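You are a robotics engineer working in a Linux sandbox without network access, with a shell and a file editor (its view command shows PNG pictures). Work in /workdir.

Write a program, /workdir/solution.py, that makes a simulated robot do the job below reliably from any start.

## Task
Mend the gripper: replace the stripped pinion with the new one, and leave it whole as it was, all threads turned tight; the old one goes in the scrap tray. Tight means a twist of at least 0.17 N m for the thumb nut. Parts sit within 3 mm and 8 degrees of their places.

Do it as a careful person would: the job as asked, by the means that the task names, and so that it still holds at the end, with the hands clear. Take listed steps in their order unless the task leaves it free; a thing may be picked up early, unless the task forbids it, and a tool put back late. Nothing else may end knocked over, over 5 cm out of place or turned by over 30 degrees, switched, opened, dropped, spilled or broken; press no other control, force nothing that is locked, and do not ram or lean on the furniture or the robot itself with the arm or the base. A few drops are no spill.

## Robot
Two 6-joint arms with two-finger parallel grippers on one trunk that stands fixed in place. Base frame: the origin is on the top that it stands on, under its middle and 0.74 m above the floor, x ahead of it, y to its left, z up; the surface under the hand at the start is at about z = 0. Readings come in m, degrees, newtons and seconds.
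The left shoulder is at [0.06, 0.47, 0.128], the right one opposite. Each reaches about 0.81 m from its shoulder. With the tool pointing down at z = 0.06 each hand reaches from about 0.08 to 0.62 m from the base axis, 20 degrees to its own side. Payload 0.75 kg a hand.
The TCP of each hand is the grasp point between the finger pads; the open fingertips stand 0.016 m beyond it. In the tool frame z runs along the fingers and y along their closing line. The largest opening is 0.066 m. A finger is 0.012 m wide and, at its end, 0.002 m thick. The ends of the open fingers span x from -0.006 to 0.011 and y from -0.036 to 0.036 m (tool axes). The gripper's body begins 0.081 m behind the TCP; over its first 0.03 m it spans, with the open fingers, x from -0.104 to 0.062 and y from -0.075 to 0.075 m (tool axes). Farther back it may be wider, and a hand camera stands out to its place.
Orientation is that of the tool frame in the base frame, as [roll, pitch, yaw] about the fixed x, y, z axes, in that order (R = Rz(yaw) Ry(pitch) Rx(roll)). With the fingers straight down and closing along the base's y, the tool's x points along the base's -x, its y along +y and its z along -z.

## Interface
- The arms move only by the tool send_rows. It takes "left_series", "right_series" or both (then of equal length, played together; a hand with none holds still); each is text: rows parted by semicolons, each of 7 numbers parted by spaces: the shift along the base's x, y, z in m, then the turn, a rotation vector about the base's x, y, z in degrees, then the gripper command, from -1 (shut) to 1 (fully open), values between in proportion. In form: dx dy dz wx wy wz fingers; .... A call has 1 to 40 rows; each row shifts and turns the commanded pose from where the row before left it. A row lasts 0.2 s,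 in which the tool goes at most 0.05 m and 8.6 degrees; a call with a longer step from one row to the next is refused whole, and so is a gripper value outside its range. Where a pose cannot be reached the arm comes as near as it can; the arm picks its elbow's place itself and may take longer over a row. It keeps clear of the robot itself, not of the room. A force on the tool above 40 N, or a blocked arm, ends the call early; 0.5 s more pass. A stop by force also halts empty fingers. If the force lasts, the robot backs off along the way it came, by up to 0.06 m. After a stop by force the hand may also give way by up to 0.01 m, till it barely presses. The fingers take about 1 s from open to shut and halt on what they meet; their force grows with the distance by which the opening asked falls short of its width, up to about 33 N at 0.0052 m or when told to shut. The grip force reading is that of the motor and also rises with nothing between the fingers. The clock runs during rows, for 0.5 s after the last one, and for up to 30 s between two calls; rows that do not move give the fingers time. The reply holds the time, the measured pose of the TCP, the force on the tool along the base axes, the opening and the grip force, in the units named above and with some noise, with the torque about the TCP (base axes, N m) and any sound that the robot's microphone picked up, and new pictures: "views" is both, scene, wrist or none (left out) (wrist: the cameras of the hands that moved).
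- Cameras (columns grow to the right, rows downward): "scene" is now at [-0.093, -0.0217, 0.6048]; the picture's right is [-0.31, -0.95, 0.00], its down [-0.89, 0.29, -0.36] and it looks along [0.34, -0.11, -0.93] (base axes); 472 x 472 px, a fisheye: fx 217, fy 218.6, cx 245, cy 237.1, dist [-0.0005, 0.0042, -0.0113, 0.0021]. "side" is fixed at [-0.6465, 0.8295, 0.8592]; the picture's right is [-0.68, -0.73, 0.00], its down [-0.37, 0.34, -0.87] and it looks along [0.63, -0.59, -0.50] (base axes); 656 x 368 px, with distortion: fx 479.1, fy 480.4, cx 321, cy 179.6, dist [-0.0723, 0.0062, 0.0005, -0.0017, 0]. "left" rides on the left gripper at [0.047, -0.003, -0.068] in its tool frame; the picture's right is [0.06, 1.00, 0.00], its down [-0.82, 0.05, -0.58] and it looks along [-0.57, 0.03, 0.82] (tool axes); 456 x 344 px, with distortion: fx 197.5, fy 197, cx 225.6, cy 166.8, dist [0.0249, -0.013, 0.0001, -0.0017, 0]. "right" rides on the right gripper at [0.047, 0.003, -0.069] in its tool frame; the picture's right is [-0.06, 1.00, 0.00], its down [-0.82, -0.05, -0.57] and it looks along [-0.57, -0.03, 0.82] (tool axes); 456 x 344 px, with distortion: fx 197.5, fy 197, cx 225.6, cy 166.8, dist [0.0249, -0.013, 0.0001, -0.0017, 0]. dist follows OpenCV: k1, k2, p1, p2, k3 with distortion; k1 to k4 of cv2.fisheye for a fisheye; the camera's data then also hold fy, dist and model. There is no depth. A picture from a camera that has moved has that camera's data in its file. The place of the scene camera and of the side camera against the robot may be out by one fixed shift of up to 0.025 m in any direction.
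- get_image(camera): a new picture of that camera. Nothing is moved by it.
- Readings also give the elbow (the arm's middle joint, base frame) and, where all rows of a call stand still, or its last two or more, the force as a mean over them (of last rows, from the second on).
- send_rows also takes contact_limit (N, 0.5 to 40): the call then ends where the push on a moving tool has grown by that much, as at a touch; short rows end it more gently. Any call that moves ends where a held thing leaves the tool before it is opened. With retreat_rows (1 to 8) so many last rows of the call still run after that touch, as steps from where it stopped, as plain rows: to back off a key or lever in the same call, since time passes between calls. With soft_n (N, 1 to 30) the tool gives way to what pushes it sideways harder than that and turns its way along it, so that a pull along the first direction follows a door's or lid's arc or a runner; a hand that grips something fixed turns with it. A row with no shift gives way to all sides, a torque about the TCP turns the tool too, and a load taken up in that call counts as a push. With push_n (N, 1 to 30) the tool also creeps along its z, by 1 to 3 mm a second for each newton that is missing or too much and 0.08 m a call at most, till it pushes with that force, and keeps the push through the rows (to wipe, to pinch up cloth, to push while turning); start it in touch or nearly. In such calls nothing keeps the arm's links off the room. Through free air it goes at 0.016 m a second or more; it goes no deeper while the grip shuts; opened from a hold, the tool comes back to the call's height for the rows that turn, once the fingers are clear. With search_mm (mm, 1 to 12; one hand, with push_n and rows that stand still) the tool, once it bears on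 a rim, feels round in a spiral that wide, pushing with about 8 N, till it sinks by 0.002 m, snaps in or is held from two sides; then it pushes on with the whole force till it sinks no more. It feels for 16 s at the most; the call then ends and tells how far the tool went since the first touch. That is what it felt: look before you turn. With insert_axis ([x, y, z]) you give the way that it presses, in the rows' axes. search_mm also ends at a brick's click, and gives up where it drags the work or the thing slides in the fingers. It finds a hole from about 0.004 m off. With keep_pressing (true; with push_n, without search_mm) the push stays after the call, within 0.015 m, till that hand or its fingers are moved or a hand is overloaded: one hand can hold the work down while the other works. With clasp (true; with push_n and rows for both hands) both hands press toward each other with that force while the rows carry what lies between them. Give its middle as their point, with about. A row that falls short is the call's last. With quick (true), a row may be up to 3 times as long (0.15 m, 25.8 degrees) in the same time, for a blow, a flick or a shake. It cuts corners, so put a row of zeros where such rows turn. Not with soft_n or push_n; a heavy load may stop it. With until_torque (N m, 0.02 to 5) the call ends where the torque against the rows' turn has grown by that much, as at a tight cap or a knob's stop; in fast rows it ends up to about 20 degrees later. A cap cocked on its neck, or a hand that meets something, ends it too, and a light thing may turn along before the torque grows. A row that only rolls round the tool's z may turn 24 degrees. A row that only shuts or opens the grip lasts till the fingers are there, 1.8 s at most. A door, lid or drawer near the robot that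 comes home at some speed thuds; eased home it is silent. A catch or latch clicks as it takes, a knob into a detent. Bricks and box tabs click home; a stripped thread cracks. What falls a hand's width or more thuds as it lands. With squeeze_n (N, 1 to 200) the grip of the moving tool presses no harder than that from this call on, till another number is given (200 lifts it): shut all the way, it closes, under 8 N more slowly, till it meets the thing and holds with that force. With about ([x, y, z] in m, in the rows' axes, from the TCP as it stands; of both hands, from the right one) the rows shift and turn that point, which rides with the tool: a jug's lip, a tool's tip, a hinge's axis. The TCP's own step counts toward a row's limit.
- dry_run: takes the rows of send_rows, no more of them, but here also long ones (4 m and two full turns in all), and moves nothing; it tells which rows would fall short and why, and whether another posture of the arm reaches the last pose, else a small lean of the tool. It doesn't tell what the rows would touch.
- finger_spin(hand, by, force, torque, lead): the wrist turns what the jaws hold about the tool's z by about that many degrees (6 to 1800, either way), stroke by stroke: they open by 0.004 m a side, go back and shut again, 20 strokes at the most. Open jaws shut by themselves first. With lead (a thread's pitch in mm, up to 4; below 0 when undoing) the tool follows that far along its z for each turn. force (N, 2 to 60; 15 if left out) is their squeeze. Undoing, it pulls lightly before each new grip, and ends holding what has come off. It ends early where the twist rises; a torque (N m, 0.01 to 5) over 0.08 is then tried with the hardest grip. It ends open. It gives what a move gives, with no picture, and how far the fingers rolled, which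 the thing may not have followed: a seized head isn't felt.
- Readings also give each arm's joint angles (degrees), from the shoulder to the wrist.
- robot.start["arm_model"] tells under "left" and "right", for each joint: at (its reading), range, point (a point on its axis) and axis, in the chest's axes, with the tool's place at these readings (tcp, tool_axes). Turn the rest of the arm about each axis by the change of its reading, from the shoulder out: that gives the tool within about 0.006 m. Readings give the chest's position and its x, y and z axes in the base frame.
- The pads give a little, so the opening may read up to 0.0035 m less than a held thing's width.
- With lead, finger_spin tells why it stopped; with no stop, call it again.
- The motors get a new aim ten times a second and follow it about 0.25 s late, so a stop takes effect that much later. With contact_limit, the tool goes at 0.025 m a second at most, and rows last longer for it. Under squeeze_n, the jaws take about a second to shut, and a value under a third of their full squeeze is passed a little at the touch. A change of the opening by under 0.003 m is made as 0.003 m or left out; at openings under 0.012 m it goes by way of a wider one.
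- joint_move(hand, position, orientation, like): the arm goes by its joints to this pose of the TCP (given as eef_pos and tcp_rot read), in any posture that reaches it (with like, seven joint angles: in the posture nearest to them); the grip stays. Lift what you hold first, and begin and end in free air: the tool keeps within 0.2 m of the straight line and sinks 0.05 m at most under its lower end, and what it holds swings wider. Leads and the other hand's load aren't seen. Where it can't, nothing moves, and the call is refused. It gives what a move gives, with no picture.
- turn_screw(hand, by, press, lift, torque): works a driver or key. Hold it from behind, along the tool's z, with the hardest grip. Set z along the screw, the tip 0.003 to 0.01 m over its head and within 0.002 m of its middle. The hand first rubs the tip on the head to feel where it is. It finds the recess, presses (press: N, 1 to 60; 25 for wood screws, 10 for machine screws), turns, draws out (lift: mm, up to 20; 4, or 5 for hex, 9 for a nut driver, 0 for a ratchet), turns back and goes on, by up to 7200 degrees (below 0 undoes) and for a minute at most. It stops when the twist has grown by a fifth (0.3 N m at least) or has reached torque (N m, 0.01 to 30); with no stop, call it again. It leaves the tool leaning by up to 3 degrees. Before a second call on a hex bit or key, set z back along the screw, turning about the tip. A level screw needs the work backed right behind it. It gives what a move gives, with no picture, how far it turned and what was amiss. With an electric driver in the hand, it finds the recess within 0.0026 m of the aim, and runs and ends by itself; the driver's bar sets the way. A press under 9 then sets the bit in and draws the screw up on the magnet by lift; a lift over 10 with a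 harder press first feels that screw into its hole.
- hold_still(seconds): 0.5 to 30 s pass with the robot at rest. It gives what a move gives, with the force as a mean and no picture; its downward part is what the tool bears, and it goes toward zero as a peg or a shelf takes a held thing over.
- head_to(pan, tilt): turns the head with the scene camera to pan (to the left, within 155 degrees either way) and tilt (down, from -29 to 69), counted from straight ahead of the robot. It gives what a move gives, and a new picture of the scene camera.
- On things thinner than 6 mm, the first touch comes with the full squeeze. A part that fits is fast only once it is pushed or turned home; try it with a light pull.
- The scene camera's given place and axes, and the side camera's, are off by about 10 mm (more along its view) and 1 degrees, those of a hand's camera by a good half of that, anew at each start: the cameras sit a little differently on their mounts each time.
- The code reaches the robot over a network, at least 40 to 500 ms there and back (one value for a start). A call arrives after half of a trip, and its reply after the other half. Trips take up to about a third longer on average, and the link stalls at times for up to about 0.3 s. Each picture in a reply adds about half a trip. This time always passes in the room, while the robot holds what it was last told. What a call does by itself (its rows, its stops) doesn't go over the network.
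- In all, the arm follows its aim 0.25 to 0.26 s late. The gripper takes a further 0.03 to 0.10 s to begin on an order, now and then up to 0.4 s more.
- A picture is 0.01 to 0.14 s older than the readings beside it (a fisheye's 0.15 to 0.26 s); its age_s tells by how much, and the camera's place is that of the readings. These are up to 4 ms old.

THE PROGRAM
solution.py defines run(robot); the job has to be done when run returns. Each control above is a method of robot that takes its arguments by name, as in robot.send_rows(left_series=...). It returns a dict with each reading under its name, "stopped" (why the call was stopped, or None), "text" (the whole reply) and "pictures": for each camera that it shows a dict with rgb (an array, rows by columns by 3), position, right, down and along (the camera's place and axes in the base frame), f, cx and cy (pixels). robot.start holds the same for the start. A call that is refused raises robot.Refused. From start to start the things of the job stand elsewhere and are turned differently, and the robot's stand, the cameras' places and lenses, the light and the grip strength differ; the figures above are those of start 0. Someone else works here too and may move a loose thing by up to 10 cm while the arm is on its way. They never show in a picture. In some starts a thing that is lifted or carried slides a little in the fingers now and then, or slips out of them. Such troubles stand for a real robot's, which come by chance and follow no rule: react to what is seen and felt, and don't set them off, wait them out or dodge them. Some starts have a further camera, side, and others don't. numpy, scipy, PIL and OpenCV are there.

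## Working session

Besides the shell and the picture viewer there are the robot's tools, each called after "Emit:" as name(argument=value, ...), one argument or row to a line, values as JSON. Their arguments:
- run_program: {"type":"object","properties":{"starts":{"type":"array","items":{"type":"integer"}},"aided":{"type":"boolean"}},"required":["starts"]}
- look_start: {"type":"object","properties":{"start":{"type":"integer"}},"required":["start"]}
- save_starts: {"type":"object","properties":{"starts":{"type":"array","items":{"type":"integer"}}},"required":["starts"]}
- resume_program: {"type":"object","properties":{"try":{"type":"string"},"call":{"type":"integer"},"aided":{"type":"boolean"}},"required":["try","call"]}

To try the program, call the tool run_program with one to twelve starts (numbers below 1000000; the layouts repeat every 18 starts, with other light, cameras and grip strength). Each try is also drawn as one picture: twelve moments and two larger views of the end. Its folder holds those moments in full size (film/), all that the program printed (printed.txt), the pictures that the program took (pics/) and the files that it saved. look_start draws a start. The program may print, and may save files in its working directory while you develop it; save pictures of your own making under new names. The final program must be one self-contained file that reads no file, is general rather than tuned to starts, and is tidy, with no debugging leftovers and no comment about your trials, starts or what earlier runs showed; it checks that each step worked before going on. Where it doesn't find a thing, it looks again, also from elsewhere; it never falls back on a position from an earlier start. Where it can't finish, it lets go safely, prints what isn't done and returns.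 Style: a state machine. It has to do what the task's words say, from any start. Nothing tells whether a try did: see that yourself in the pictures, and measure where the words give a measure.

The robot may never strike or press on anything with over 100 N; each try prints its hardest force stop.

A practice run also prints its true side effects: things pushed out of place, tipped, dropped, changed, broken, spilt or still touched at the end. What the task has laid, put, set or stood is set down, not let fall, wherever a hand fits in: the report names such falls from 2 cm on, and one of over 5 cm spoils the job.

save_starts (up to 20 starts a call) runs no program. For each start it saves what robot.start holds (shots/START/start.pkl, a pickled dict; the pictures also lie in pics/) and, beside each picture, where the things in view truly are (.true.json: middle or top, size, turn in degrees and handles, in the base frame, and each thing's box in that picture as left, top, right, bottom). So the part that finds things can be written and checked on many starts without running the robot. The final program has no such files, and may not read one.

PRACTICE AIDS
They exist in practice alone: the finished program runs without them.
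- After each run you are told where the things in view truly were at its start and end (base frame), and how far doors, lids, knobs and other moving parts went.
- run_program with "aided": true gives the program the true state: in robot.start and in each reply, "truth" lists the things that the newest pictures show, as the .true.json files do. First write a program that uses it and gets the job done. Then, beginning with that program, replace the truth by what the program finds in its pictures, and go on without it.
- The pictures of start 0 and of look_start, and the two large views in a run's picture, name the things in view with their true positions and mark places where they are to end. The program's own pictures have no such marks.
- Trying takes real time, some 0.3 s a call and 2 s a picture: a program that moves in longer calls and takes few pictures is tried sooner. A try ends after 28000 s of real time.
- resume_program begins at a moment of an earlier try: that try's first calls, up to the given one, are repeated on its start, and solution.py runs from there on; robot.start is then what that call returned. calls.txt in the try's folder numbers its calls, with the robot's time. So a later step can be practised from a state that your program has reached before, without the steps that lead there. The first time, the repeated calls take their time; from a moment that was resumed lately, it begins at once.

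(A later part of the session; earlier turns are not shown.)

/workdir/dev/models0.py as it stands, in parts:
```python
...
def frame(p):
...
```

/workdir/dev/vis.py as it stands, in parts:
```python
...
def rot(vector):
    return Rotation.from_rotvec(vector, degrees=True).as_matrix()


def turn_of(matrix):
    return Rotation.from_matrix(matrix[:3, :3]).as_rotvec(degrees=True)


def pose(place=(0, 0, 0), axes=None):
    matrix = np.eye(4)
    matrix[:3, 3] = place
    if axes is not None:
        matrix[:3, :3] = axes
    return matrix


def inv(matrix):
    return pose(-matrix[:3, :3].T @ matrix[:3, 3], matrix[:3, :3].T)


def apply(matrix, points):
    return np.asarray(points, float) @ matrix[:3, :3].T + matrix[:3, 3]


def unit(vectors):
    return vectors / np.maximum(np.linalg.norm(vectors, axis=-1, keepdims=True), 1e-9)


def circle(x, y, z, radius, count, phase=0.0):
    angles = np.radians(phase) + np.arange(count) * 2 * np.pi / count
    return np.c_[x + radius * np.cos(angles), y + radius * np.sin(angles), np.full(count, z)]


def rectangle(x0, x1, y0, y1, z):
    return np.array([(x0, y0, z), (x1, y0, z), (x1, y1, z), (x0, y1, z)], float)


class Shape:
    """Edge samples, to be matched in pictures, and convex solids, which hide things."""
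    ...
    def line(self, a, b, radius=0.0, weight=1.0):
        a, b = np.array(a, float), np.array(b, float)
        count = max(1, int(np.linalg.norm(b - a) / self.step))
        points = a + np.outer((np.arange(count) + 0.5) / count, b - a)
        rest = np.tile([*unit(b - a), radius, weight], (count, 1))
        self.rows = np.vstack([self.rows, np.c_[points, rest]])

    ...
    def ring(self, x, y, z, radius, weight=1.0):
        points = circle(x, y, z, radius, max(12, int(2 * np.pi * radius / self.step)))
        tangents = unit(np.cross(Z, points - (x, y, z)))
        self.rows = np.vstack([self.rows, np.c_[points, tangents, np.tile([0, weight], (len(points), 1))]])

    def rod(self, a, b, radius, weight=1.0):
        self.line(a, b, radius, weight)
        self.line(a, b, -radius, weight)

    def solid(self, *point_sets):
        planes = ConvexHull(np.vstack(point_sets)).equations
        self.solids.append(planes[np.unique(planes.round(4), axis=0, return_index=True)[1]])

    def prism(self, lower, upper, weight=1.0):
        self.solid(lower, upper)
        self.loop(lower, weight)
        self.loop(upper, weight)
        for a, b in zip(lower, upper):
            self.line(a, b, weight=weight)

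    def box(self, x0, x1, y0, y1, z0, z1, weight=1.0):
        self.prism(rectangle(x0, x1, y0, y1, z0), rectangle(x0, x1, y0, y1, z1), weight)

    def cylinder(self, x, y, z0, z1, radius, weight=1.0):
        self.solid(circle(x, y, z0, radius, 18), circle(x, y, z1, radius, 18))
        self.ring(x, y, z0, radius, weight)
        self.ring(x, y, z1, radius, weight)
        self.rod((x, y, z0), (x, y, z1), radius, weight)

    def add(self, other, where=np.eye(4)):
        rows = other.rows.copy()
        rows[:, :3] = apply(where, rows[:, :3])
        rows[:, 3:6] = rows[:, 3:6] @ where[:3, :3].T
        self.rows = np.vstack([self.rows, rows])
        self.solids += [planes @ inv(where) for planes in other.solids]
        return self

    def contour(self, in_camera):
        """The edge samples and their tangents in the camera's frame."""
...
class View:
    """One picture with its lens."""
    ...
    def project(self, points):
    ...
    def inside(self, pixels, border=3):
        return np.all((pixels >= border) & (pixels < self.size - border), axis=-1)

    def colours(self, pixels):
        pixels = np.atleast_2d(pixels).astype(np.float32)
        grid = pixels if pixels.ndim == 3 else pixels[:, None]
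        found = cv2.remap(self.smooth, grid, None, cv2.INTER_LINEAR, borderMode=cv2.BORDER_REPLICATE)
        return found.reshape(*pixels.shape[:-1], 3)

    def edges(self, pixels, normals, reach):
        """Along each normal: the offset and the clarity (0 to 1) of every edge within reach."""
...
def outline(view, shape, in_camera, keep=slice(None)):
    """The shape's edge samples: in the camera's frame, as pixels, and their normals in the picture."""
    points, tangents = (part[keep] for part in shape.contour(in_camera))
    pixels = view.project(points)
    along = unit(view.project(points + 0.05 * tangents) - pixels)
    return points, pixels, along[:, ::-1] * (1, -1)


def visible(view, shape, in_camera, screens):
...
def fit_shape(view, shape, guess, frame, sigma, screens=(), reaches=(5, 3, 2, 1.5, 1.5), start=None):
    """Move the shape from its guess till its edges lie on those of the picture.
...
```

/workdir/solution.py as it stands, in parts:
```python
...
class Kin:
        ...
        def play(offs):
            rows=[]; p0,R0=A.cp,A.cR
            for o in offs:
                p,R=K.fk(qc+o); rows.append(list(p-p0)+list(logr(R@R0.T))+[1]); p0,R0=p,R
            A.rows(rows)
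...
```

```bash
mkdir -p /workdir/src; cd /workdir/src; cp ../dev/vis.py 10_vision.py
cat >> 10_vision.py <<'E'


def slide_shape(view, shape, guess, screens, reach):
    """The guess, shifted across the picture by up to reach pixels to where most of its edges are found."""
    keep = visible(view, shape, guess, screens)
    if len(keep) < 8:
        return guess
    keep = keep[::1 + len(keep) // 500]
    points, pixels, normals = outline(view, shape, guess, keep)
    offsets, clarity = view.edges(pixels, normals, round(reach * 1.45))
    clarity = cv2.GaussianBlur(clarity.astype(np.float32), (0, 0), 2.5, sigmaY=0.01)
    steps = np.arange(-reach, reach + 1.0)
    shifts = np.stack(np.meshgrid(steps, steps), axis=-1).reshape(-1, 2)
    columns = np.round(2 * (shifts @ normals.T) + (clarity.shape[1] - 1) / 2).astype(int)
    best = shifts[clarity[np.arange(len(keep)), np.clip(columns, 0, clarity.shape[1] - 1)].sum(axis=1).argmax()]
    return pose((*(best * np.median(points[:, 2]) / view.focal), 0)) @ guess
E
cat > 20_models.py <<'E'


# ---------------------------------------------------------------- the things (mm; origin under the middle, z up)

STUD_X = 36.0           # the studs stand on either side of the shaft
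DECK = 74.0             # top of the housing
JAW_TOP = 151.5
TIP = 16.0              # fingertips beyond the TCP
PAD_X = 2.5             # middle of the finger pads, along the tool's x


def fixture_shape():
    half = Shape()
    half.box(-15.7, 15.7, 54.4, 81.0, DECK, 89.6)
    jaw = [(60.3, 89.6), (80.9, 89.6), (80.9, 102.1), (67.1, JAW_TOP), (60.3, JAW_TOP)]
    half.prism(*[np.array([(x, y, z) for y, z in jaw]) for x in (-9.7, 9.7)])
    half.box(-8.9, 8.9, 57.4, 60.3, 120.2, JAW_TOP)
    half.solid(*[rectangle(-23.8, -16.5, -27.8, 79.8, z) for z in (DECK, 81.9)])
    for z in (DECK, 81.9):
        half.line((-23.8, -27.8, z), (-23.8, 79.8, z))
    for y in (-27.8, 79.8):
        half.line((-23.8, y, 81.9), (-16.5, y, 81.9))
    for y in np.pi + 2 * np.pi * np.arange(-4, 8):
        for side in (-1, 1):
            half.line((-12.0, y + side * 0.7, 81.9), (-16.5, y + side * 2.4, 81.9))
    half.prism(circle(STUD_X, 0, DECK, 7.7, 6, 30), circle(STUD_X, 0, 106, 7.7, 6, 30))
    shape = Shape(1.9)
    core = [rectangle(-42.6, 42.6, -81.5, 81.5, z) for z in (41, DECK - 3)]
    bulge = unit(np.array([way for way in np.ndindex(3, 3, 3) if way != (1, 1, 1)]) - 1.0)
    shape.solid(*[corner + 3 * bulge for corner in np.vstack(core)])
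    for lower, upper in zip(*core):
        shape.rod(lower, upper, 3)
    for corners in core:
        for a, b in zip(corners, np.roll(corners, 1, axis=0)):
            shape.rod(a, b, 3)
    shape.box(-63.5, 63.5, -73.6, 73.6, 0, 7.7)
    return shape.add(half).add(half, pose(axes=rot(180 * Z)))


def plate_shape():
    shape = Shape()
    shape.box(-49, 49, -19.9, 19.9, 0, 8)
    shape.ring(0, 0, 8, 5.0)
    return shape


def nut_shape():
    shape = Shape(0.9)
    shape.cylinder(0, 0, 0, 8.8, 6.55)
    shape.cylinder(0, 0, 8.8, 20, 12.5)
    shape.ring(0, 0, 20, 3.55)
    return shape


def fingers_shape(gap):
    """The robot's own fingers in the tool's frame."""
    shape = Shape(0.9)
    for side in (1, -1):
        finger = Shape(0.9)
        finger.line((-1.4, 0.2, TIP), (-22.5, 5.85, -45))
        finger.line((-1.4, 0.2, TIP), (8.6, 0.2, TIP), weight=3)
        finger.line((8.6, 1.75, TIP), (16.0, 17, -20))
        shape.add(finger, pose((0, side * gap / 2, 0), np.diag([1.0, side, 1.0])))
    return shape


def fingers_bulk(gap):
    shape = Shape()
    blade = [(-1.3, 0, TIP), (8.7, 0, TIP), (-1.3, 2, TIP), (8.7, 2, TIP),
             (-26, 6, -55), (23, 6, -45), (23, 28, -45), (-26, 28, -55)]
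    root = [(x, y, z) for x, z in ((-19, -40), (18, -30), (28, -45), (28, -65), (-19, -65)) for y in (4, 40)]
    for side in (1, -1):
        for points in (blade, root):
            shape.solid((np.array(points) + (0, gap / 2, 0)) * (1, side, 1))
    return shape
E
cat > 30_hand.py <<'E'


# ---------------------------------------------------------------- one arm

DOWN = rot(180 * Y)                                     # fingers down, closing along y, camera on the near side
JOINTS = [0, 1, 3, 4, 5, 6]                             # the third joint in the readings doesn't turn
PLAY = np.array([0.13, 1.1, 0.3, 0.2, 0.2, 0.2])        # degrees by which each joint trails its aim
RUN_UP = np.array([0.35, -0.8, -0.7, 0.9, 0.9, 0.8])    # back-off that frees every joint and lifts the tool
WRIST_BACK = 200.0                                      # from the TCP to the wrist
WRIST_REACH = 597.0                                     # from the shoulder to the wrist, elbow still bent


class Trouble(Exception):
    """A step didn't work out."""


def between(a, b, share):
    return pose(a[:3, 3] + share * (b[:3, 3] - a[:3, 3]), rot(share * turn_of(b @ inv(a))) @ a[:3, :3])


def difference(a, b):
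    """Shift and turn from pose a to pose b."""
    return np.r_[b[:3, 3] - a[:3, 3], turn_of(b @ inv(a))]


def shifted(matrix, shift):
    return pose(matrix[:3, 3] + shift, matrix[:3, :3])


class Hand:
    """An arm with its gripper and camera. Poses are true ones: the readings, corrected by what the camera saw."""

    def __init__(self, robot, side):
        self.robot, self.side = robot, side
        model, chest = robot.start["arm_model"][side], np.array(robot.start["chest position"])
        self.home = np.array(model["at"])[JOINTS]
        self.limits = np.array(model["range"])[JOINTS]
        self.pivots = 1000 * (np.array(model["point"])[JOINTS] + chest)
        self.axes = unit(np.array(model["axis"])[JOINTS])
        self.home_pose = pose(1000 * (model["tcp"] + chest),
                              Rotation.from_matrix(np.array(model["tool_axes"]).T).as_matrix())
        self.shoulder = self.pivots[1]
        self.error = np.eye(4)      # shift and turn from the reading to the true pose
        self.lead = np.zeros(6)     # how far each joint's aim lies ahead of the joint
        self.grip = 1.0
        self.take(robot.start)
        self.mount = inv(self.reading) @ View(robot.start["pictures"][side]).given

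    def take(self, reply):
        self.reply = reply
        self.stopped = reply["stopped"]
        self.gap = 1000 * reply[self.side + "_finger_gap"]
        self.reading = pose(1000 * np.array(reply[self.side + "_eef_pos"]),
                            Rotation.from_euler("xyz", reply[self.side + "_tcp_rot"], degrees=True).as_matrix())
        self.joints = self.solve(self.reading, np.array(reply[self.side + "_joint angles"])[JOINTS])

    @property
    def tool(self):
        return pose(self.reading[:3, 3] + self.error[:3, 3], self.error[:3, :3] @ self.reading[:3, :3])

    @property
    def camera(self):
        return self.tool @ self.mount

    def as_read(self, target):
        return pose(target[:3, 3] - self.error[:3, 3], self.error[:3, :3].T @ target[:3, :3])

    def correct(self, true_tool):
        change = difference(self.reading, true_tool)
        self.error = pose(change[:3], rot(change[3:]))

    def forward(self, joints):
        """The tool's pose at these joint angles, and its Jacobian."""
        chain, axes, pivots = np.eye(4), [], []
        for turn, axis, pivot in zip(rot(self.axes * (joints - self.home)[:, None]), self.axes, self.pivots):
            axes.append(chain[:3, :3] @ axis)
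            pivots.append(apply(chain, pivot))
            chain = chain @ pose(pivot - turn @ pivot, turn)
        tool, axes = chain @ self.home_pose, np.array(axes)
        return tool, np.vstack([np.radians(np.cross(axes, tool[:3, 3] - pivots)).T, axes.T])

    def solve(self, target, joints):
        for _ in range(12):
            tool, jacobian = self.forward(joints)
            miss = difference(tool, target)
            if abs(miss).max() < 0.01:
                break
            step = np.linalg.solve(jacobian.T @ jacobian + 1e-4 * np.eye(6), jacobian.T @ miss)
            joints = np.clip(joints + step / max(1.0, abs(step).max() / 15), *self.limits.T)
        return joints

    def stretch(self, target):
        """By how much the wrist would lie beyond the arm's reach."""
        return np.linalg.norm(apply(self.as_read(target), -WRIST_BACK * Z) - self.shoulder) - WRIST_REACH

    def leaned(self, target):
        """The pose, leaning back towards the shoulder as far as the reach demands."""
        axis = unit(np.cross(target[:3, 3] - self.shoulder, Z))
        for angle in range(0, 46, 2):
            leaning = pose(target[:3, 3], rot(angle * axis) @ target[:3, :3])
            if self.stretch(leaning) < 0:
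                break
        return leaning

    def send(self, steps, **options):
        """Rows of shifts (mm) and turns."""
        text = "; ".join(" ".join(f"{v:.5f}" for v in (*(step[:3] / 1000), *step[3:], self.grip)) for step in steps)
        self.take(self.robot.send_rows(**{self.side + "_series": text}, **options))
        if self.stopped:
            self.lead = np.zeros(6)

    def follow(self, path, rest=1, **options):
        """Go through these joint angles, with the aims leading by the joints' play."""
        steps, joints, aim = [], self.joints, self.forward(self.joints + self.lead)[0]
        for then in path:
            self.lead = np.clip(self.lead + 10 * (then - joints), -PLAY, PLAY)
            joints, before, aim = then, aim, self.forward(then + self.lead)[0]
            step = difference(before, aim)
            count = 1 + int(max(np.linalg.norm(step[:3]) / 48, np.linalg.norm(step[3:]) / 8.4))
            steps += [step / count] * count
        steps += [np.zeros(6)] * rest
        for first in range(0, len(steps), 40):
            self.send(steps[first:first + 40], **options)
            if self.stopped:
                break

    def move(self, target, pace=22.0, rest=1, **options):
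        """Go straight to the pose, by pace mm a row."""
        begin, change = self.tool, difference(self.tool, target)
        count = 2 + int(max(np.linalg.norm(change[:3]) / pace, np.linalg.norm(change[3:]) / 6))
        path, joints = [], self.joints
        for share in np.arange(1, count + 1) / count:
            joints = self.solve(self.as_read(self.leaned(between(begin, target, share))), joints)
            path.append(joints)
        self.follow(path, rest, **options)

    def settle(self, target, within=0.7, point=TIP * Z, tries=8):
        """Bring a point of the tool exactly to its place, by short run-ups from the same side."""
        for attempt in range(tries):
            miss = apply(target, point) - apply(self.tool, point)
            askew = np.linalg.norm(turn_of(target @ inv(self.tool)))
            slack = 1 + 0.1 * attempt
            if np.hypot(*miss[:2]) < within * slack and abs(miss[2]) < 2 * within * slack and askew < 1.2 * slack:
                return
            goal = self.solve(self.as_read(between(self.tool, target, 1.0 if attempt < 2 else 0.65)), self.joints)
            sway = self.forward(goal)[1][:3]
            back = RUN_UP * (1, 1, 1, -np.sign(sway[:, 0] @ sway[:, 3]), 1, 1)
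            self.follow([goal + share * back for share in (1, 1, 0.8, 0.6, 0.4, 0.2, 0)])

    def open_to(self, gap):
        self.grip = float(np.clip(gap / 33 - 1, -1, 1))
        self.send([np.zeros(6)] * 3)

    def shut(self):
        self.grip = -1.0
        self.send([np.zeros(6)] * 4)

    def look(self):
        return View(self.robot.get_image(camera=self.side)["pictures"][self.side])

    def screens(self):
        return [(fingers_bulk(self.gap), inv(self.mount), 1.0)]

    def find_mount(self, view):
        """Learn from a picture of the open fingers where the camera sits; tells whether they were seen."""
        fingers = fingers_shape(self.gap)
        keep = np.flatnonzero(view.inside(view.project(fingers.contour(inv(self.mount))[0]), 10))[::2]

        def contrast(shift):
            _, pixels, normals = outline(view, fingers, inv(shifted(self.mount, shift)), keep)
            step = np.linalg.norm(view.colours(pixels + 1.8 * normals) - view.colours(pixels - 1.8 * normals), axis=1)
            return np.mean(np.minimum(step, 50) * view.inside(pixels))

        best = max(((x, y, z) for x in np.arange(-12, 15, 1.5) for y in np.arange(-12, 13, 1.5)
                    for z in np.arange(-14, 15, 2.0)), key=contrast)
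        fit = fit_shape(view, fingers, inv(self.mount), np.eye(4), (0.4, 0.4, 0.4, 6, 6, 6),
                        start=inv(shifted(self.mount, best)))
        if fit.support > 0.75:
            self.mount = inv(fit.pose)
        return fit.support > 0.75
E
cat > ../dev/build.sh <<'E'
#!/bin/bash
# build.sh [extra files]: concatenates src and the extra files into solution.py
cd /workdir; cat src/*.py "$@" > solution.py; python3 -m py_compile solution.py
E
chmod +x ../dev/build.sh
cat > ../dev/log.py <<'E'


# ---- dev logging
import pickle, time
np.set_printoptions(precision=2, suppress=True, linewidth=200)
LOG = []
LOGF = open('log.txt', 'w')
def note(*a):
    print(*a, file=LOGF, flush=True)
_look = Hand.look
def _look2(self):
    reply = self.robot.get_image(camera=self.side)
    v = View(reply["pictures"][self.side])
    v.rec = dict(picture=reply["pictures"][self.side], side=self.side, reading=self.reading.copy(), error=self.error.copy(), mount=self.mount.copy(), gap=self.gap, truth=reply.get('truth'), t=self.reply['t'], fits=[], n=len(LOG))
    LOG.append(v.rec)
    note('  look', len(LOG)-1, self.side, 't', self.reply['t'])
    return v
Hand.look = _look2
_take = Hand.take
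def _take2(self, reply):
    _take(self, reply)
    s = self.side
    note('    t %.1f' % reply['t'], s[0], 'p', self.tool[:3, 3].round(1), 'r', turn_of(self.tool[:3, :3] @ DOWN.T).round(1), 'gap %.1f' % self.gap, 'gf', reply[s + '_grip_force'], 'F', reply[s + '_wrist_force'], 'T', reply[s + '_wrist_torque'], reply['stopped'] or '')
    extra = [l for l in reply['text'].split('\n') if not l.startswith(('t:', 'left_', 'right_', 'chest', 'head pan')) and 'joints allow' not in l and l.strip()]
    if extra: note('      TEXT', ' | '.join(extra))
Hand.take = _take2
def dump():
    pickle.dump(LOG, open('log.pkl', 'wb'))
E
cat > ../dev/exp1.py <<'E'

FIX = fixture_shape(); PLATE = plate_shape(); NUT = nut_shape()
def track(hand, F, parts, wide=False):
    v = hand.look()
    S = Shape().add(FIX)
    for s, T in parts: S.add(s, T)
    guess = inv(hand.camera) @ F; scr = hand.screens()
    start = slide_shape(v, S, guess, scr, 24 if wide else 8)
    f = fit_shape(v, S, guess, inv(hand.mount), [3]*3+[8]*3, scr, (8,6,4,3,2,1.5) if wide else (4,3,2,1.5), start=start)
    if f.support > 0.35: hand.correct(F @ inv(f.pose) @ inv(hand.mount))
    v.rec['fix'] = f.pose; v.rec['tool'] = hand.tool
    note('track sup %.2f n %d' % (f.support, f.count), 'spread', f.spread, 'err', hand.error[:3,3], turn_of(hand.error))
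    return v
def run(robot):
    try:
        c = [t for t in robot.start['truth'] if t['name'] == 'bridge plate'][0]['centre']
        F = pose((1000*c[0], 1000*c[1], 0))
        R, L = Hand(robot, 'right'), Hand(robot, 'left')
        t0 = time.process_time()
        print('mount', R.find_mount(View(robot.start['pictures']['right'])), R.mount[:3,3], time.process_time()-t0)
        L.move(pose((250, 420, 280), DOWN))
        parts = [(PLATE, pose((0,0,106))), (NUT, pose((36,0,114))), (NUT, pose((-36,0,114)))]
        R.move(F @ pose((-25, 0, 210), DOWN)); track(R, F, parts, True)
        spots = [(300, -120), (300, -70)]
        for k, x in enumerate((36, -36)):
            R.open_to(44)
            R.move(F @ pose((x, 0, 185), DOWN)); track(R, F, parts)
            goal = F @ pose((x+1, 0, 120+TIP), DOWN)
            R.move(shifted(goal, 20*Z), 10); track(R, F, parts)
            R.move(goal, 6); track(R, F, parts)
            R.settle(goal); note('settled', difference(goal, R.tool)); track(R, F, parts)
            for i in range(6):
                R.take(robot.finger_spin(hand='right', by=-720, force=30, lead=-1.0)); R.lead[:] = 0
                track(R, F, parts)
                if R.gap < 26: break
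            parts.pop(1)
            R.grip = -1
            R.move(shifted(R.tool, 25*Z), 5); track(R, F, parts)
            R.move(F @ pose((x, 0, 205), DOWN)); track(R, F, parts)
            break
    finally:
        dump()
E
../dev/build.sh dev/log.py dev/exp1.py
```

```text
(no output)
```

Emit:
run_program(
  starts=[13],
  aided=true,
)

```text
start 13: the program ran to its end; ended at 62 s after 18 calls; force stops 2, the hardest at 40 N; side effects: gripper nut is still touched; picture: runs/006_start13/film.png
truly, at the start (base frame, m): new pinion middle [0.274, 0.192, 0.01], turned -156.0 degrees; bridge plate middle [0.19, -0.02, 0.11], turned -90.0 degrees; thumb nut middle [0.154, -0.02, 0.124], turned -90.0 degrees; thumb nut middle [0.226, -0.02, 0.124], turned -90.0 degrees; stripped pinion middle [0.19, -0.02, 0.084], turned -90.0 degrees; scrap tray top [0.104, -0.241, 0.004], turned -93.0 degrees; peg stand middle [0.21, 0.22, 0.012], turned -90.0 degrees; leaflet middle [0.497, -0.055, 0.133], turned -81.0 degrees; scrap tray middle [0.104, -0.241, 0.016], turned -93.0 degrees
truly, at the end (base frame, m): new pinion middle [0.274, 0.192, 0.01], turned -156.0 degrees; bridge plate middle [0.19, -0.02, 0.11], turned -90.0 degrees; thumb nut middle [0.154, -0.02, 0.124], turned -90.0 degrees; thumb nut middle [0.226, -0.02, 0.125], turned 137.0 degrees; stripped pinion middle [0.19, -0.02, 0.084], turned -90.0 degrees; scrap tray top [0.104, -0.241, 0.004], turned -93.0 degrees; leaflet middle [0.497, -0.055, 0.133], turned -81.0 degrees; peg stand middle [0.21, 0.22, 0.012], turned -90.0 degrees; scrap tray middle [0.104, -0.241, 0.016], turned -93.0 degrees
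mount True [ 45.08   0.51 -65.72] 0.9772126270000001
```

```bash
cd /workdir; cut -c1-420 runs/006_start13/log.txt; python3 dev/mont.py 006 3 1.2 0-30
```

```text
    t 0.0 r p [ 293.  -200.   285.5] r [-0.5  0.4  0.1] gap 66.1 gf 0.2 F [0.6, -0.5, -1.6] T [0.05, -0.03, -0.02] 
    t 0.0 l p [273.1  98.3 284.1] r [ 0.6  0.4 -0. ] gap 66.1 gf 0.0 F [-0.3, 0.3, -1.2] T [0.01, 0.02, -0.02] 
    t 5.1 l p [246.9 421.3 286.8] r [-0.9 -0.5 -0. ] gap 66.1 gf 0.0 F [8.6, -4.5, 6.2] T [0.05, -0.43, 0.03] 
    t 8.5 r p [166.  -20.5 203.3] r [-1.  -0.2 -0.2] gap 66.1 gf 0.0 F [-4.8, -21.5, -8.0] T [0.4, 0.02, 0.04] 
  look 0 right t 8.5
track sup 0.79 n 1429 spread [0.05 0.04 0.03 0.09 0.11 0.09] err [-1.12  3.88 -2.61] [ 0.02 -1.64  1.9 ]
    t 10.8 r p [164.6 -16.  200.6] r [-1.2 -2.   1.6] gap 44.1 gf 0.2 F [0.6, -2.7, 1.1] T [-0.27, 0.14, 0.04] 
    t 12.6 r p [224.6 -21.1 183.9] r [0.2 0.2 0.3] gap 44.1 gf 0.0 F [-6.5, -15.2, -4.4] T [-0.35, 0.04, 0.0] 
  look 1 right t 12.6
track sup 0.82 n 1158 spread [0.05 0.04 0.01 0.04 0.08 0.05] err [-0.59  3.3  -2.37] [-0.04 -1.41  1.91]
    t 14.8 r p [227.3 -20.3 158.3] r [ 0.2 -0.   0. ] gap 44.1 gf 0.0 F [2.0, 2.3, 6.5] T [-0.32, 0.22, 0.02] 
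  look 2 right t 14.8
track sup 0.85 n 1036 spread [0.05 0.03 0.01 0.02 0.05 0.03] err [-0.89  3.22 -2.4 ] [-0.11 -1.51  2.02]
    t 17.3 r p [226.2 -20.8 134.9] r [ 0.1 -0.  -0.3] gap 44.1 gf 0.2 F [0.7, 0.2, 5.5] T [-0.31, 0.05, 0.02] 
  look 3 right t 17.3
track sup 0.82 n 808 spread [0.04 0.04 0.01 0.02 0.03 0.04] err [-0.66  3.27 -2.59] [-0.09 -1.55  2.11]
    t 20.1 r p [227.3 -19.4 136. ] r [ 0.1 -0.3  0.3] gap 44.1 gf 0.0 F [1.3, 2.7, 6.4] T [-0.38, 0.02, 0.03] 
settled [ 0.34  0.57  0.01  0.13 -0.26  0.31]
  look 4 right t 20.1
track sup 0.82 n 799 spread [0.04 0.04 0.01 0.02 0.03 0.04] err [-0.82  3.13 -2.54] [-0.08 -1.53  2.07]
    t 56.9 r p [226.2 -20.5 136.8] r [  -0.1   -0.3 -114. ] gap 23.4 gf 33.2 F [3.6, 3.7, 1.8] T [-0.19, 0.5, -0.01] the arm has no room for the strokes
      TEXT fingers rolled: -223.0 | strokes: 5 | stopped: the arm has no room for the strokes
  look 5 right t 56.9
track sup 0.66 n 861 spread [0.05 0.04 0.04 0.04 0.05 0.06] err [-1.24  2.89 -2.88] [-0.16 -1.5   2.18]
    t 59.3 r p [225.6 -21.3 137.9] r [  -1.6   -1.5 -113.8] gap 22.7 gf 33.2 F [-0.3, 1.3, 1.7] T [0.04, 0.12, -0.02] stopped in row 6 (right hand): the force on the tool passed its limit at 40 N (the readings are from after the stop); the commanded pose is now the measured one
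      TEXT stops so far: 1, the hardest at 40 N | stopped in row 6 (right hand): the force on the tool passed its limit at 40 N (the readings are from after the stop); the commanded pose is now the measured one
  look 6 right t 59.3
track sup 0.63 n 772 spread [0.05 0.05 0.04 0.05 0.06 0.07] err [-1.38  2.94 -2.54] [-0.16 -1.56  2.09]
    t 61.6 r p [225.4 -21.2 138.4] r [  -1.9   -2.2 -113.8] gap 22.7 gf 33.0 F [0.0, 1.5, 1.5] T [0.05, -0.04, 0.01] stopped in row 6 (right hand): the force on the tool passed its limit at 40 N (the readings are from after the stop); the commanded pose is now the measured one
      TEXT stops so far: 2, the hardest at 40 N | stopped in row 6 (right hand): the force on the tool passed its limit at 40 N (the readings are from after the stop); the commanded pose is now the measured one
  look 7 right t 61.6
track sup 0.62 n 755 spread [0.05 0.05 0.04 0.05 0.06 0.07] err [-1.43  3.02 -2.37] [-0.2  -1.62  2.18]
```

View /tmp/m.png

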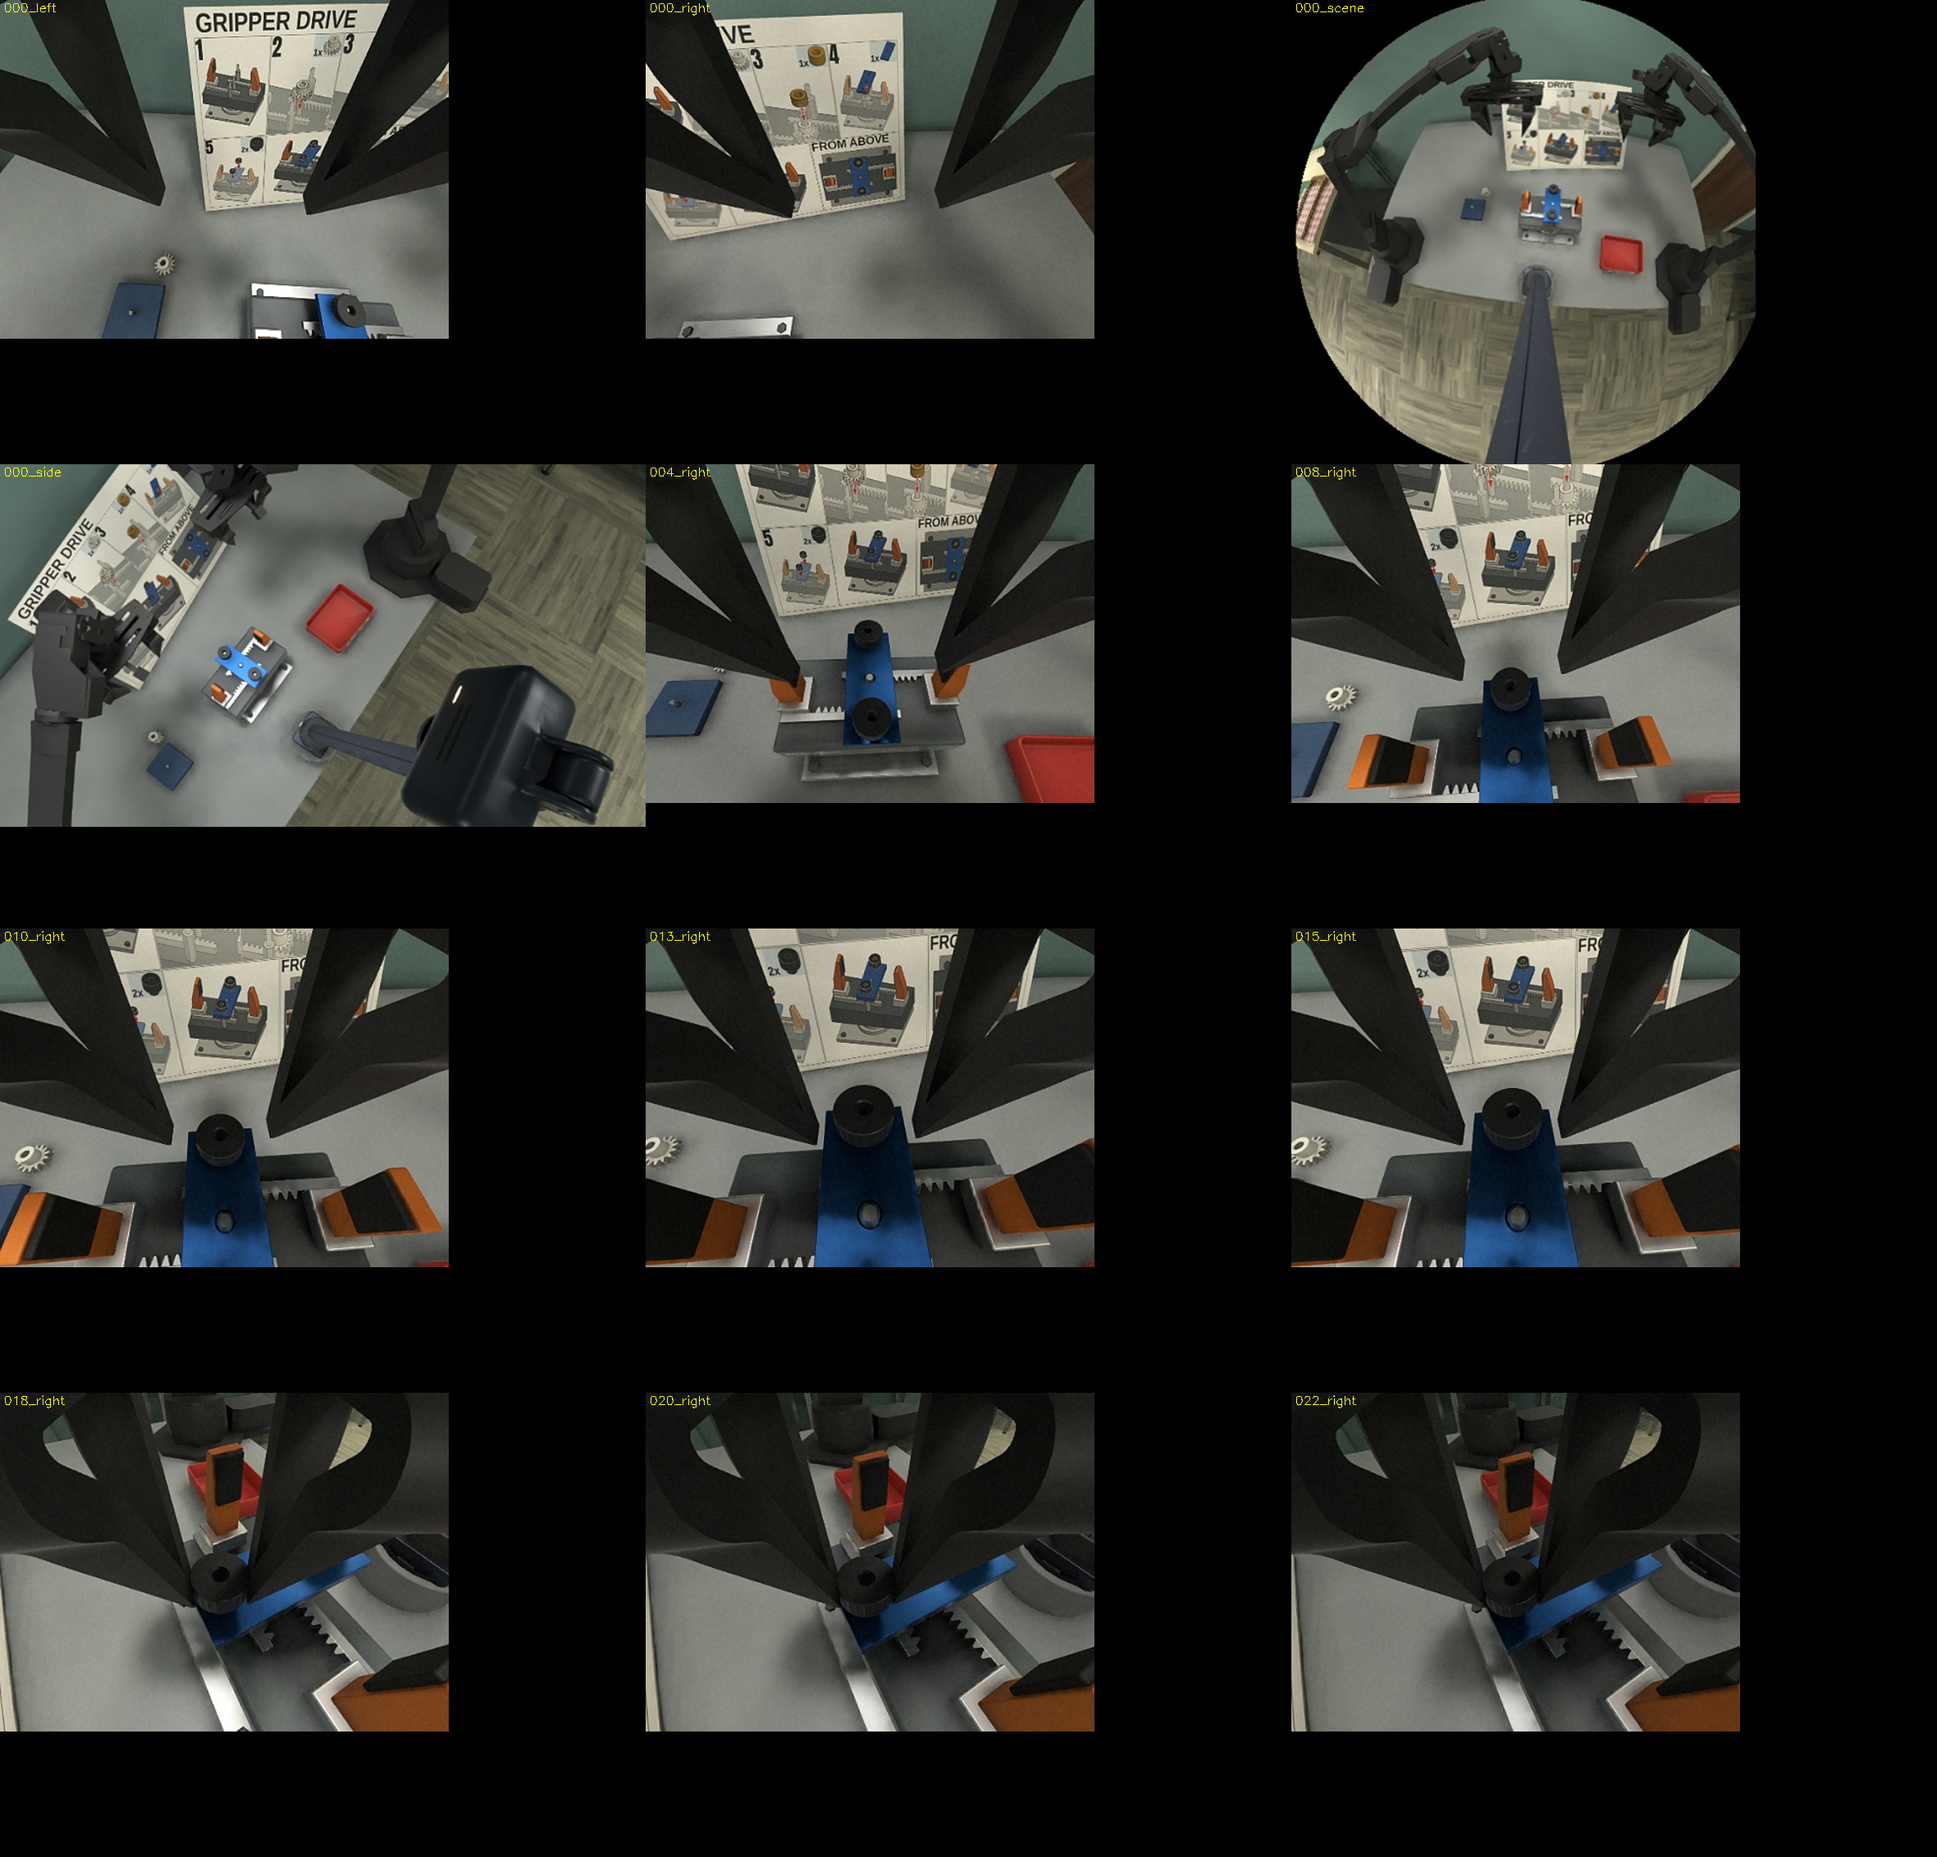

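```bash
cd /workdir; cut -c1-250 runs/006_start13/calls.txt | tail -9; ls runs/006_start13/ runs/006_start13/film; cat runs/006_start13/pics/018_right.json; cd runs/006_start13; python3 - <<'E'
import sys; sys.path.insert(0,'/workdir')
import os; os.chdir('/tmp')
import solution as S, pickle, numpy as np
class R: start=pickle.load(open('/workdir/shots/13/start.pkl','rb'))
H=S.Hand(R,'right')
L=pickle.load(open('/workdir/runs/006_start13/log.pkl','rb'))
H.limits=H.limits*2
for r in L: 
    H.joints=H.solve(r['reading'],H.joints); print(H.joints)
E
```

```text
10 17.5 s get_image
11 20.1 s send_rows
12 20.3 s get_image
13 56.9 s finger_spin
14 57.1 s get_image
15 59.3 s send_rows
16 59.6 s get_image
17 61.6 s send_rows
18 61.9 s get_image
runs/006_start13/:
calls.txt
film
film.png
log.pkl
log.txt
pics
printed.txt
solution.py

runs/006_start13/film:
00_0s.png
01_0s.png
02_5s.png
03_5s.png
04_11s.png
05_11s.png
06_17s.png
07_17s.png
08_57s.png
09_57s.png
10_62s.png
11_62s.png
{"position": [0.2528, 0.0185, 0.2072], "right": [0.8697, -0.4932, -0.0221], "down": [-0.3881, -0.7107, 0.5867], "along": [-0.3051, -0.5016, -0.8095], "f": 197.5, "cx": 225.6, "cy": 166.8, "fy": 197.0, "dist": [0.0249, -0.013, 0.0001, -0.0017, 0], "model": "radial", "age_s": 0.029}[76.9  21.53 65.08 -0.37 94.34 77.03]
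[68.82 23.96 64.48  1.81 91.99 70.44]
[68.79 24.41 68.69  1.43 87.19 70.58]
[68.83 24.75 72.64  1.54 82.93 70.89]
[68.86 25.   71.99  1.35 83.28 70.46]
[ 68.92  25.03  71.8    1.37  83.82 184.83]
[ 68.94  26.    69.97   1.29  86.19 184.71]
[ 69.05  26.49  69.17   1.04  87.12 184.85]
```

View /workdir/runs/006_start13/film.png

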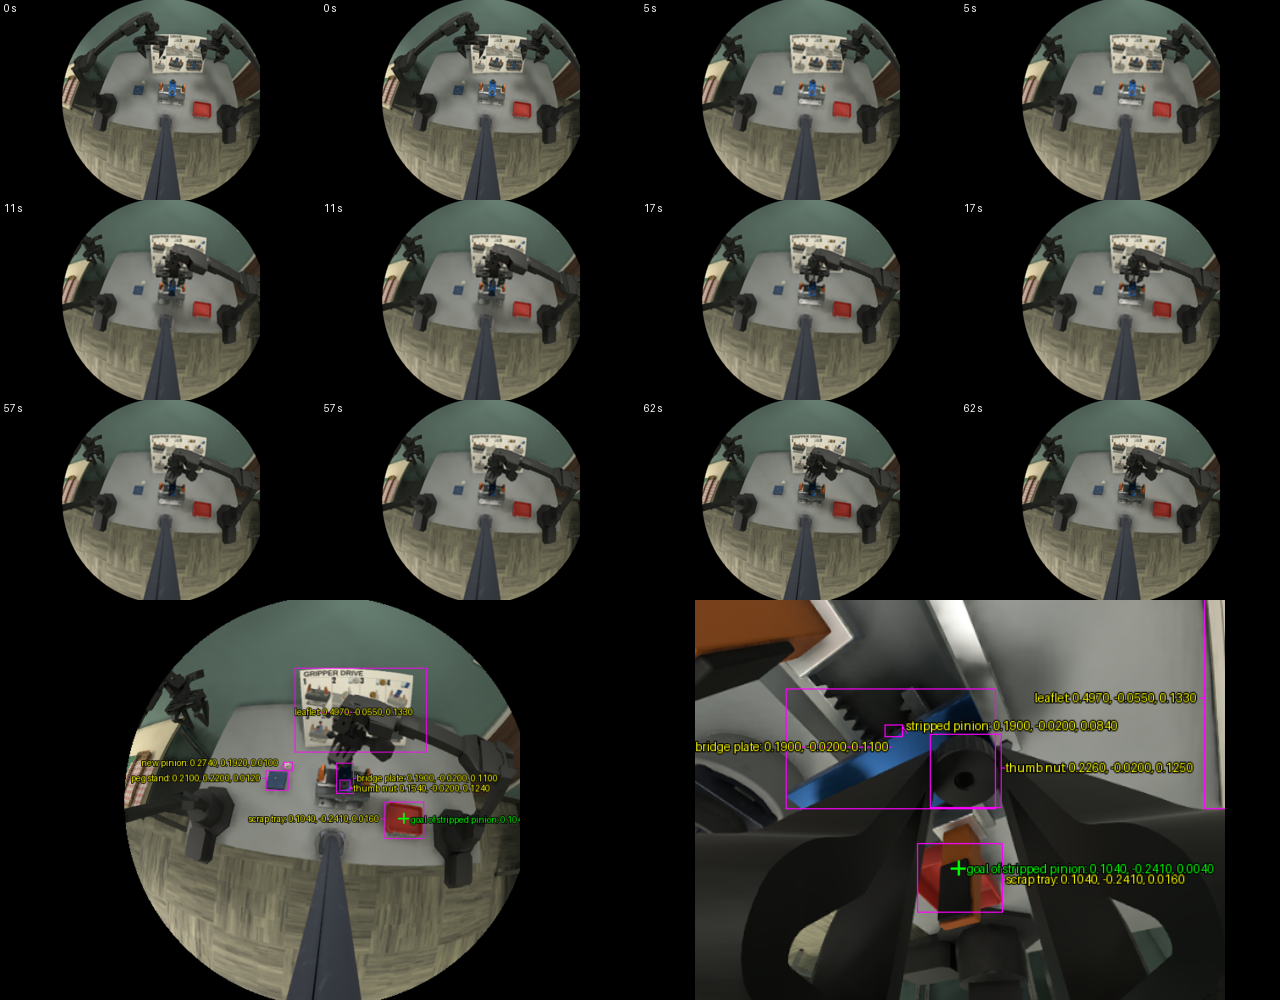

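```bash
cd /workdir; sed -i "s/reply\[s + '_wrist_torque'\], reply\['stopped'\] or '')/reply[s + '_wrist_torque'], 'q5', reply[s + '_joint angles'][6], (reply['stopped'] or '')[:150])/" dev/log.py
sed -i "s/ and 'joints allow' not in l and l.strip()\]/ and 'joints allow' not in l and l.strip() and not l.startswith('stopped')]/" dev/log.py
cat > dev/exp2.py <<'E'
def run(robot):
    print(list(robot.start.keys()))
    for by in (-60,-120,-200,-400,-400):
        r=robot.finger_spin(hand='right', by=by, force=30, lead=-1.0)
        print(by, r['t'], r['right_eef_pos'], r['right_joint angles'], r['right_finger_gap'], r['stopped'], r.get('fingers rolled'), r.get('strokes'))
    print(r['text'])
E
dev/build.sh dev/exp2.py
```

```text
(no output)
```

Emit:
resume_program(
  try="006_start13",
  call=12,
)

```text
start 13: the program ran to its end; ended at 111 s after 5 calls; force stops 0; side effects: gripper nut is still touched; picture: runs/007_start13/film.png
truly, at the start (base frame, m): new pinion middle [0.274, 0.192, 0.01], turned -156.0 degrees; bridge plate middle [0.19, -0.02, 0.11], turned -90.0 degrees; thumb nut middle [0.154, -0.02, 0.124], turned -90.0 degrees; thumb nut middle [0.226, -0.02, 0.124], turned -90.0 degrees; stripped pinion middle [0.19, -0.02, 0.084], turned -90.0 degrees; scrap tray top [0.104, -0.241, 0.004], turned -93.0 degrees; peg stand middle [0.21, 0.22, 0.012], turned -90.0 degrees; leaflet middle [0.497, -0.055, 0.133], turned -81.0 degrees; scrap tray middle [0.104, -0.241, 0.016], turned -93.0 degrees
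truly, at the end (base frame, m): new pinion middle [0.274, 0.192, 0.01], turned -156.0 degrees; bridge plate middle [0.19, -0.02, 0.11], turned -90.0 degrees; thumb nut middle [0.154, -0.02, 0.124], turned -90.0 degrees; thumb nut middle [0.226, -0.02, 0.125], turned 135.0 degrees; stripped pinion middle [0.19, -0.02, 0.084], turned -90.0 degrees; scrap tray top [0.104, -0.241, 0.004], turned -93.0 degrees; leaflet middle [0.497, -0.055, 0.133], turned -81.0 degrees; peg stand middle [0.21, 0.22, 0.012], turned -90.0 degrees; scrap tray middle [0.104, -0.241, 0.016], turned -93.0 degrees
['stopped', 'text', 't', 'left_eef_pos', 'left_tcp_rot', 'left_wrist_force', 'left_wrist_torque', 'left_finger_gap', 'left_grip_force', 'left_joint angles', 'left_elbow', 'right_eef_pos', 'right_tcp_rot', 'right_wrist_force', 'right_wrist_torque', 'right_finger_gap', 'right_grip_force', 'right_joint angles', 'right_elbow', 'chest position', 'chest axes', 'head pan, tilt', 'taken', 'pictures', 'arm_model']
-60 26.7 [0.2272, -0.0241, 0.1364] [68.8, 25.3, 0.0, 71.9, 1.7, 83.8, 10.3] 0.0378 None -60.0 1
-120 37.0 [0.2278, -0.0229, 0.1361] [68.8, 25.4, 0.0, 71.9, 1.6, 83.4, -109.0] 0.0378 None -120.0 2
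-200 63.1 [0.2275, -0.0232, 0.1364] [69.0, 25.4, 0.0, 71.8, 1.1, 83.6, -175.4] 0.0234 the arm has no room for the strokes -43.0 4
-400 86.6 [0.2273, -0.0231, 0.1366] [69.4, 25.4, 0.0, 71.6, 0.1, 83.7, -175.2] 0.0234 the arm has no room for the strokes -3.0 3
-400 110.9 [0.227, -0.0236, 0.137] [69.7, 25.4, 0.0, 71.6, -0.4, 84.0, -175.2] 0.0231 the arm has no room for the strokes -3.0 3
t: 110.9
left_eef_pos: [0.2447, 0.4221, 0.2864]
left_tcp_rot: [-179.2, 0.3, 179.9]
left_wrist_force: [0.0, -0.7, 0.9]
left_wrist_torque: [-0.01, -0.01, -0.07]
left_finger_gap: 0.0661
left_grip_force: 0.1
left_joint angles: [13.8, -30.9, 0.0, 107.4, 0.8, 103.0, 13.9]
left_elbow: [-0.0399, 0.4949, 0.4159]
right_eef_pos: [0.227, -0.0236, 0.137]
right_tcp_rot: [179.5, 1.0, 64.8]
right_wrist_force: [-0.5, -4.1, 0.3]
right_wrist_torque: [0.33, 0.0, -0.05]
right_finger_gap: 0.0231
right_grip_force: 33.2
right_joint angles: [69.7, 25.4, 0.0, 71.6, -0.4, 84.0, -175.2]
right_elbow: [0.1228, -0.299, 0.3733]
chest position: [-0.0, 0.0001, 0.1279]
chest axes: [[1.0, 0.0, 0.0], [0.0, 1.0, 0.0], [0.0, 0.0, 1.0]]
head pan, tilt: [5.8, 68.8]
fingers rolled: -3.0
strokes: 3
stopped: the arm has no room for the strokes
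```

```bash
cd /workdir; cat >> dev/log.py <<'E'
def restore(hand, run, idx=-1):
    rec = [r for r in pickle.load(open(f'/workdir/runs/{run}/log.pkl', 'rb')) if r['side'] == hand.side][idx]
    hand.mount, hand.error = rec['mount'], rec['error']
    hand.grip = -1.0 if hand.reply[hand.side + '_grip_force'] > 10 else hand.gap / 33 - 1
E
python3 - <<'E'
s=open('/workdir/src/30_hand.py').read()
s=s.replace('''        self.mount = inv(self.reading) @ View(robot.start["pictures"][side]).given
''','''        self.mount = inv(self.reading) @ View(self.picture()).given
''').replace('''    def look(self):
        return View(self.robot.get_image(camera=self.side)["pictures"][self.side])
''','''    def picture(self):
        return self.robot.get_image(camera=self.side)["pictures"][self.side]

    def look(self):
        return View(self.picture())
''').replace('''    def open_to(self, gap):''','''    def roll(self, angle, pace=8.0, **options):
        """Turn the wrist alone, anticlockwise as seen from above."""
        goal = self.joints.copy()
        goal[5] -= angle * np.sign(self.axes[5] @ self.home_pose[:3, 2])
        count = 1 + int(abs(angle) / pace)
        self.follow(np.linspace(self.joints, goal, count + 1)[1:], **options)

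    def open_to(self, gap):''')
open('/workdir/src/30_hand.py','w').write(s)
s=open('/workdir/dev/exp1.py').read()
open('/workdir/dev/track.py','w').write(s[:s.index('def run')])
E
cat > dev/exp2.py <<'E'
def run(robot):
    try:
        F = pose((190, -20, 0))
        R = Hand(robot, 'right'); restore(R, '006_start13', 4)
        parts = [(PLATE, pose((0,0,106))), (NUT, pose((-36,0,114)))]
        for k in range(14):
            R.open_to(35)
            R.move(F @ pose((36.5, 0, 136.5 + 0.5*k), rot(-70*Z) @ DOWN), rest=0)
            R.shut()
            R.roll(180)
            z = R.tool[2,3]; held = R.tool
            R.move(shifted(R.tool, 7*Z))
            note('STROKE', k, 'rise', R.tool[2,3]-z)
            if R.tool[2,3]-z > 3.5: break
            R.send([np.r_[0,0,-7,0,0,0]])
            if k % 2: 
                R.look(); note([t for t in LOG[-1]['truth'] if t['name']=='thumb nut'])
        R.move(pose(R.tool[:3,3]+15*Z, R.tool[:3,:3]), 5); track(R, F, parts)
        R.move(pose(R.tool[:3,3]+10*Z, DOWN), 5); track(R, F, parts)
        R.move(F @ pose((36, 0, 205), DOWN)); track(R, F, parts)
    finally:
        dump()
E
dev/build.sh dev/log.py dev/track.py dev/exp2.py
```

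```text
(no output)
```

Emit:
resume_program(
  try="006_start13",
  call=12,
  aided=true,
)

```text
start 13: the program ran to its end; ended at 186 s after 98 calls; force stops 0; side effects: none; picture: runs/008_start13/film.png
truly, at the start (base frame, m): new pinion middle [0.274, 0.192, 0.01], turned -156.0 degrees; bridge plate middle [0.19, -0.02, 0.11], turned -90.0 degrees; thumb nut middle [0.154, -0.02, 0.124], turned -90.0 degrees; thumb nut middle [0.226, -0.02, 0.124], turned -90.0 degrees; stripped pinion middle [0.19, -0.02, 0.084], turned -90.0 degrees; scrap tray top [0.104, -0.241, 0.004], turned -93.0 degrees; peg stand middle [0.21, 0.22, 0.012], turned -90.0 degrees; leaflet middle [0.497, -0.055, 0.133], turned -81.0 degrees; scrap tray middle [0.104, -0.241, 0.016], turned -93.0 degrees
truly, at the end (base frame, m): new pinion middle [0.274, 0.192, 0.01], turned -156.0 degrees; bridge plate middle [0.19, -0.02, 0.11], turned -90.0 degrees; thumb nut middle [0.154, -0.02, 0.124], turned -90.0 degrees; thumb nut middle [0.226, -0.02, 0.125], turned -113.0 degrees; scrap tray top [0.104, -0.241, 0.004], turned -93.0 degrees; leaflet middle [0.497, -0.055, 0.133], turned -81.0 degrees; peg stand middle [0.21, 0.22, 0.012], turned -90.0 degrees; scrap tray middle [0.104, -0.241, 0.016], turned -93.0 degrees
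```

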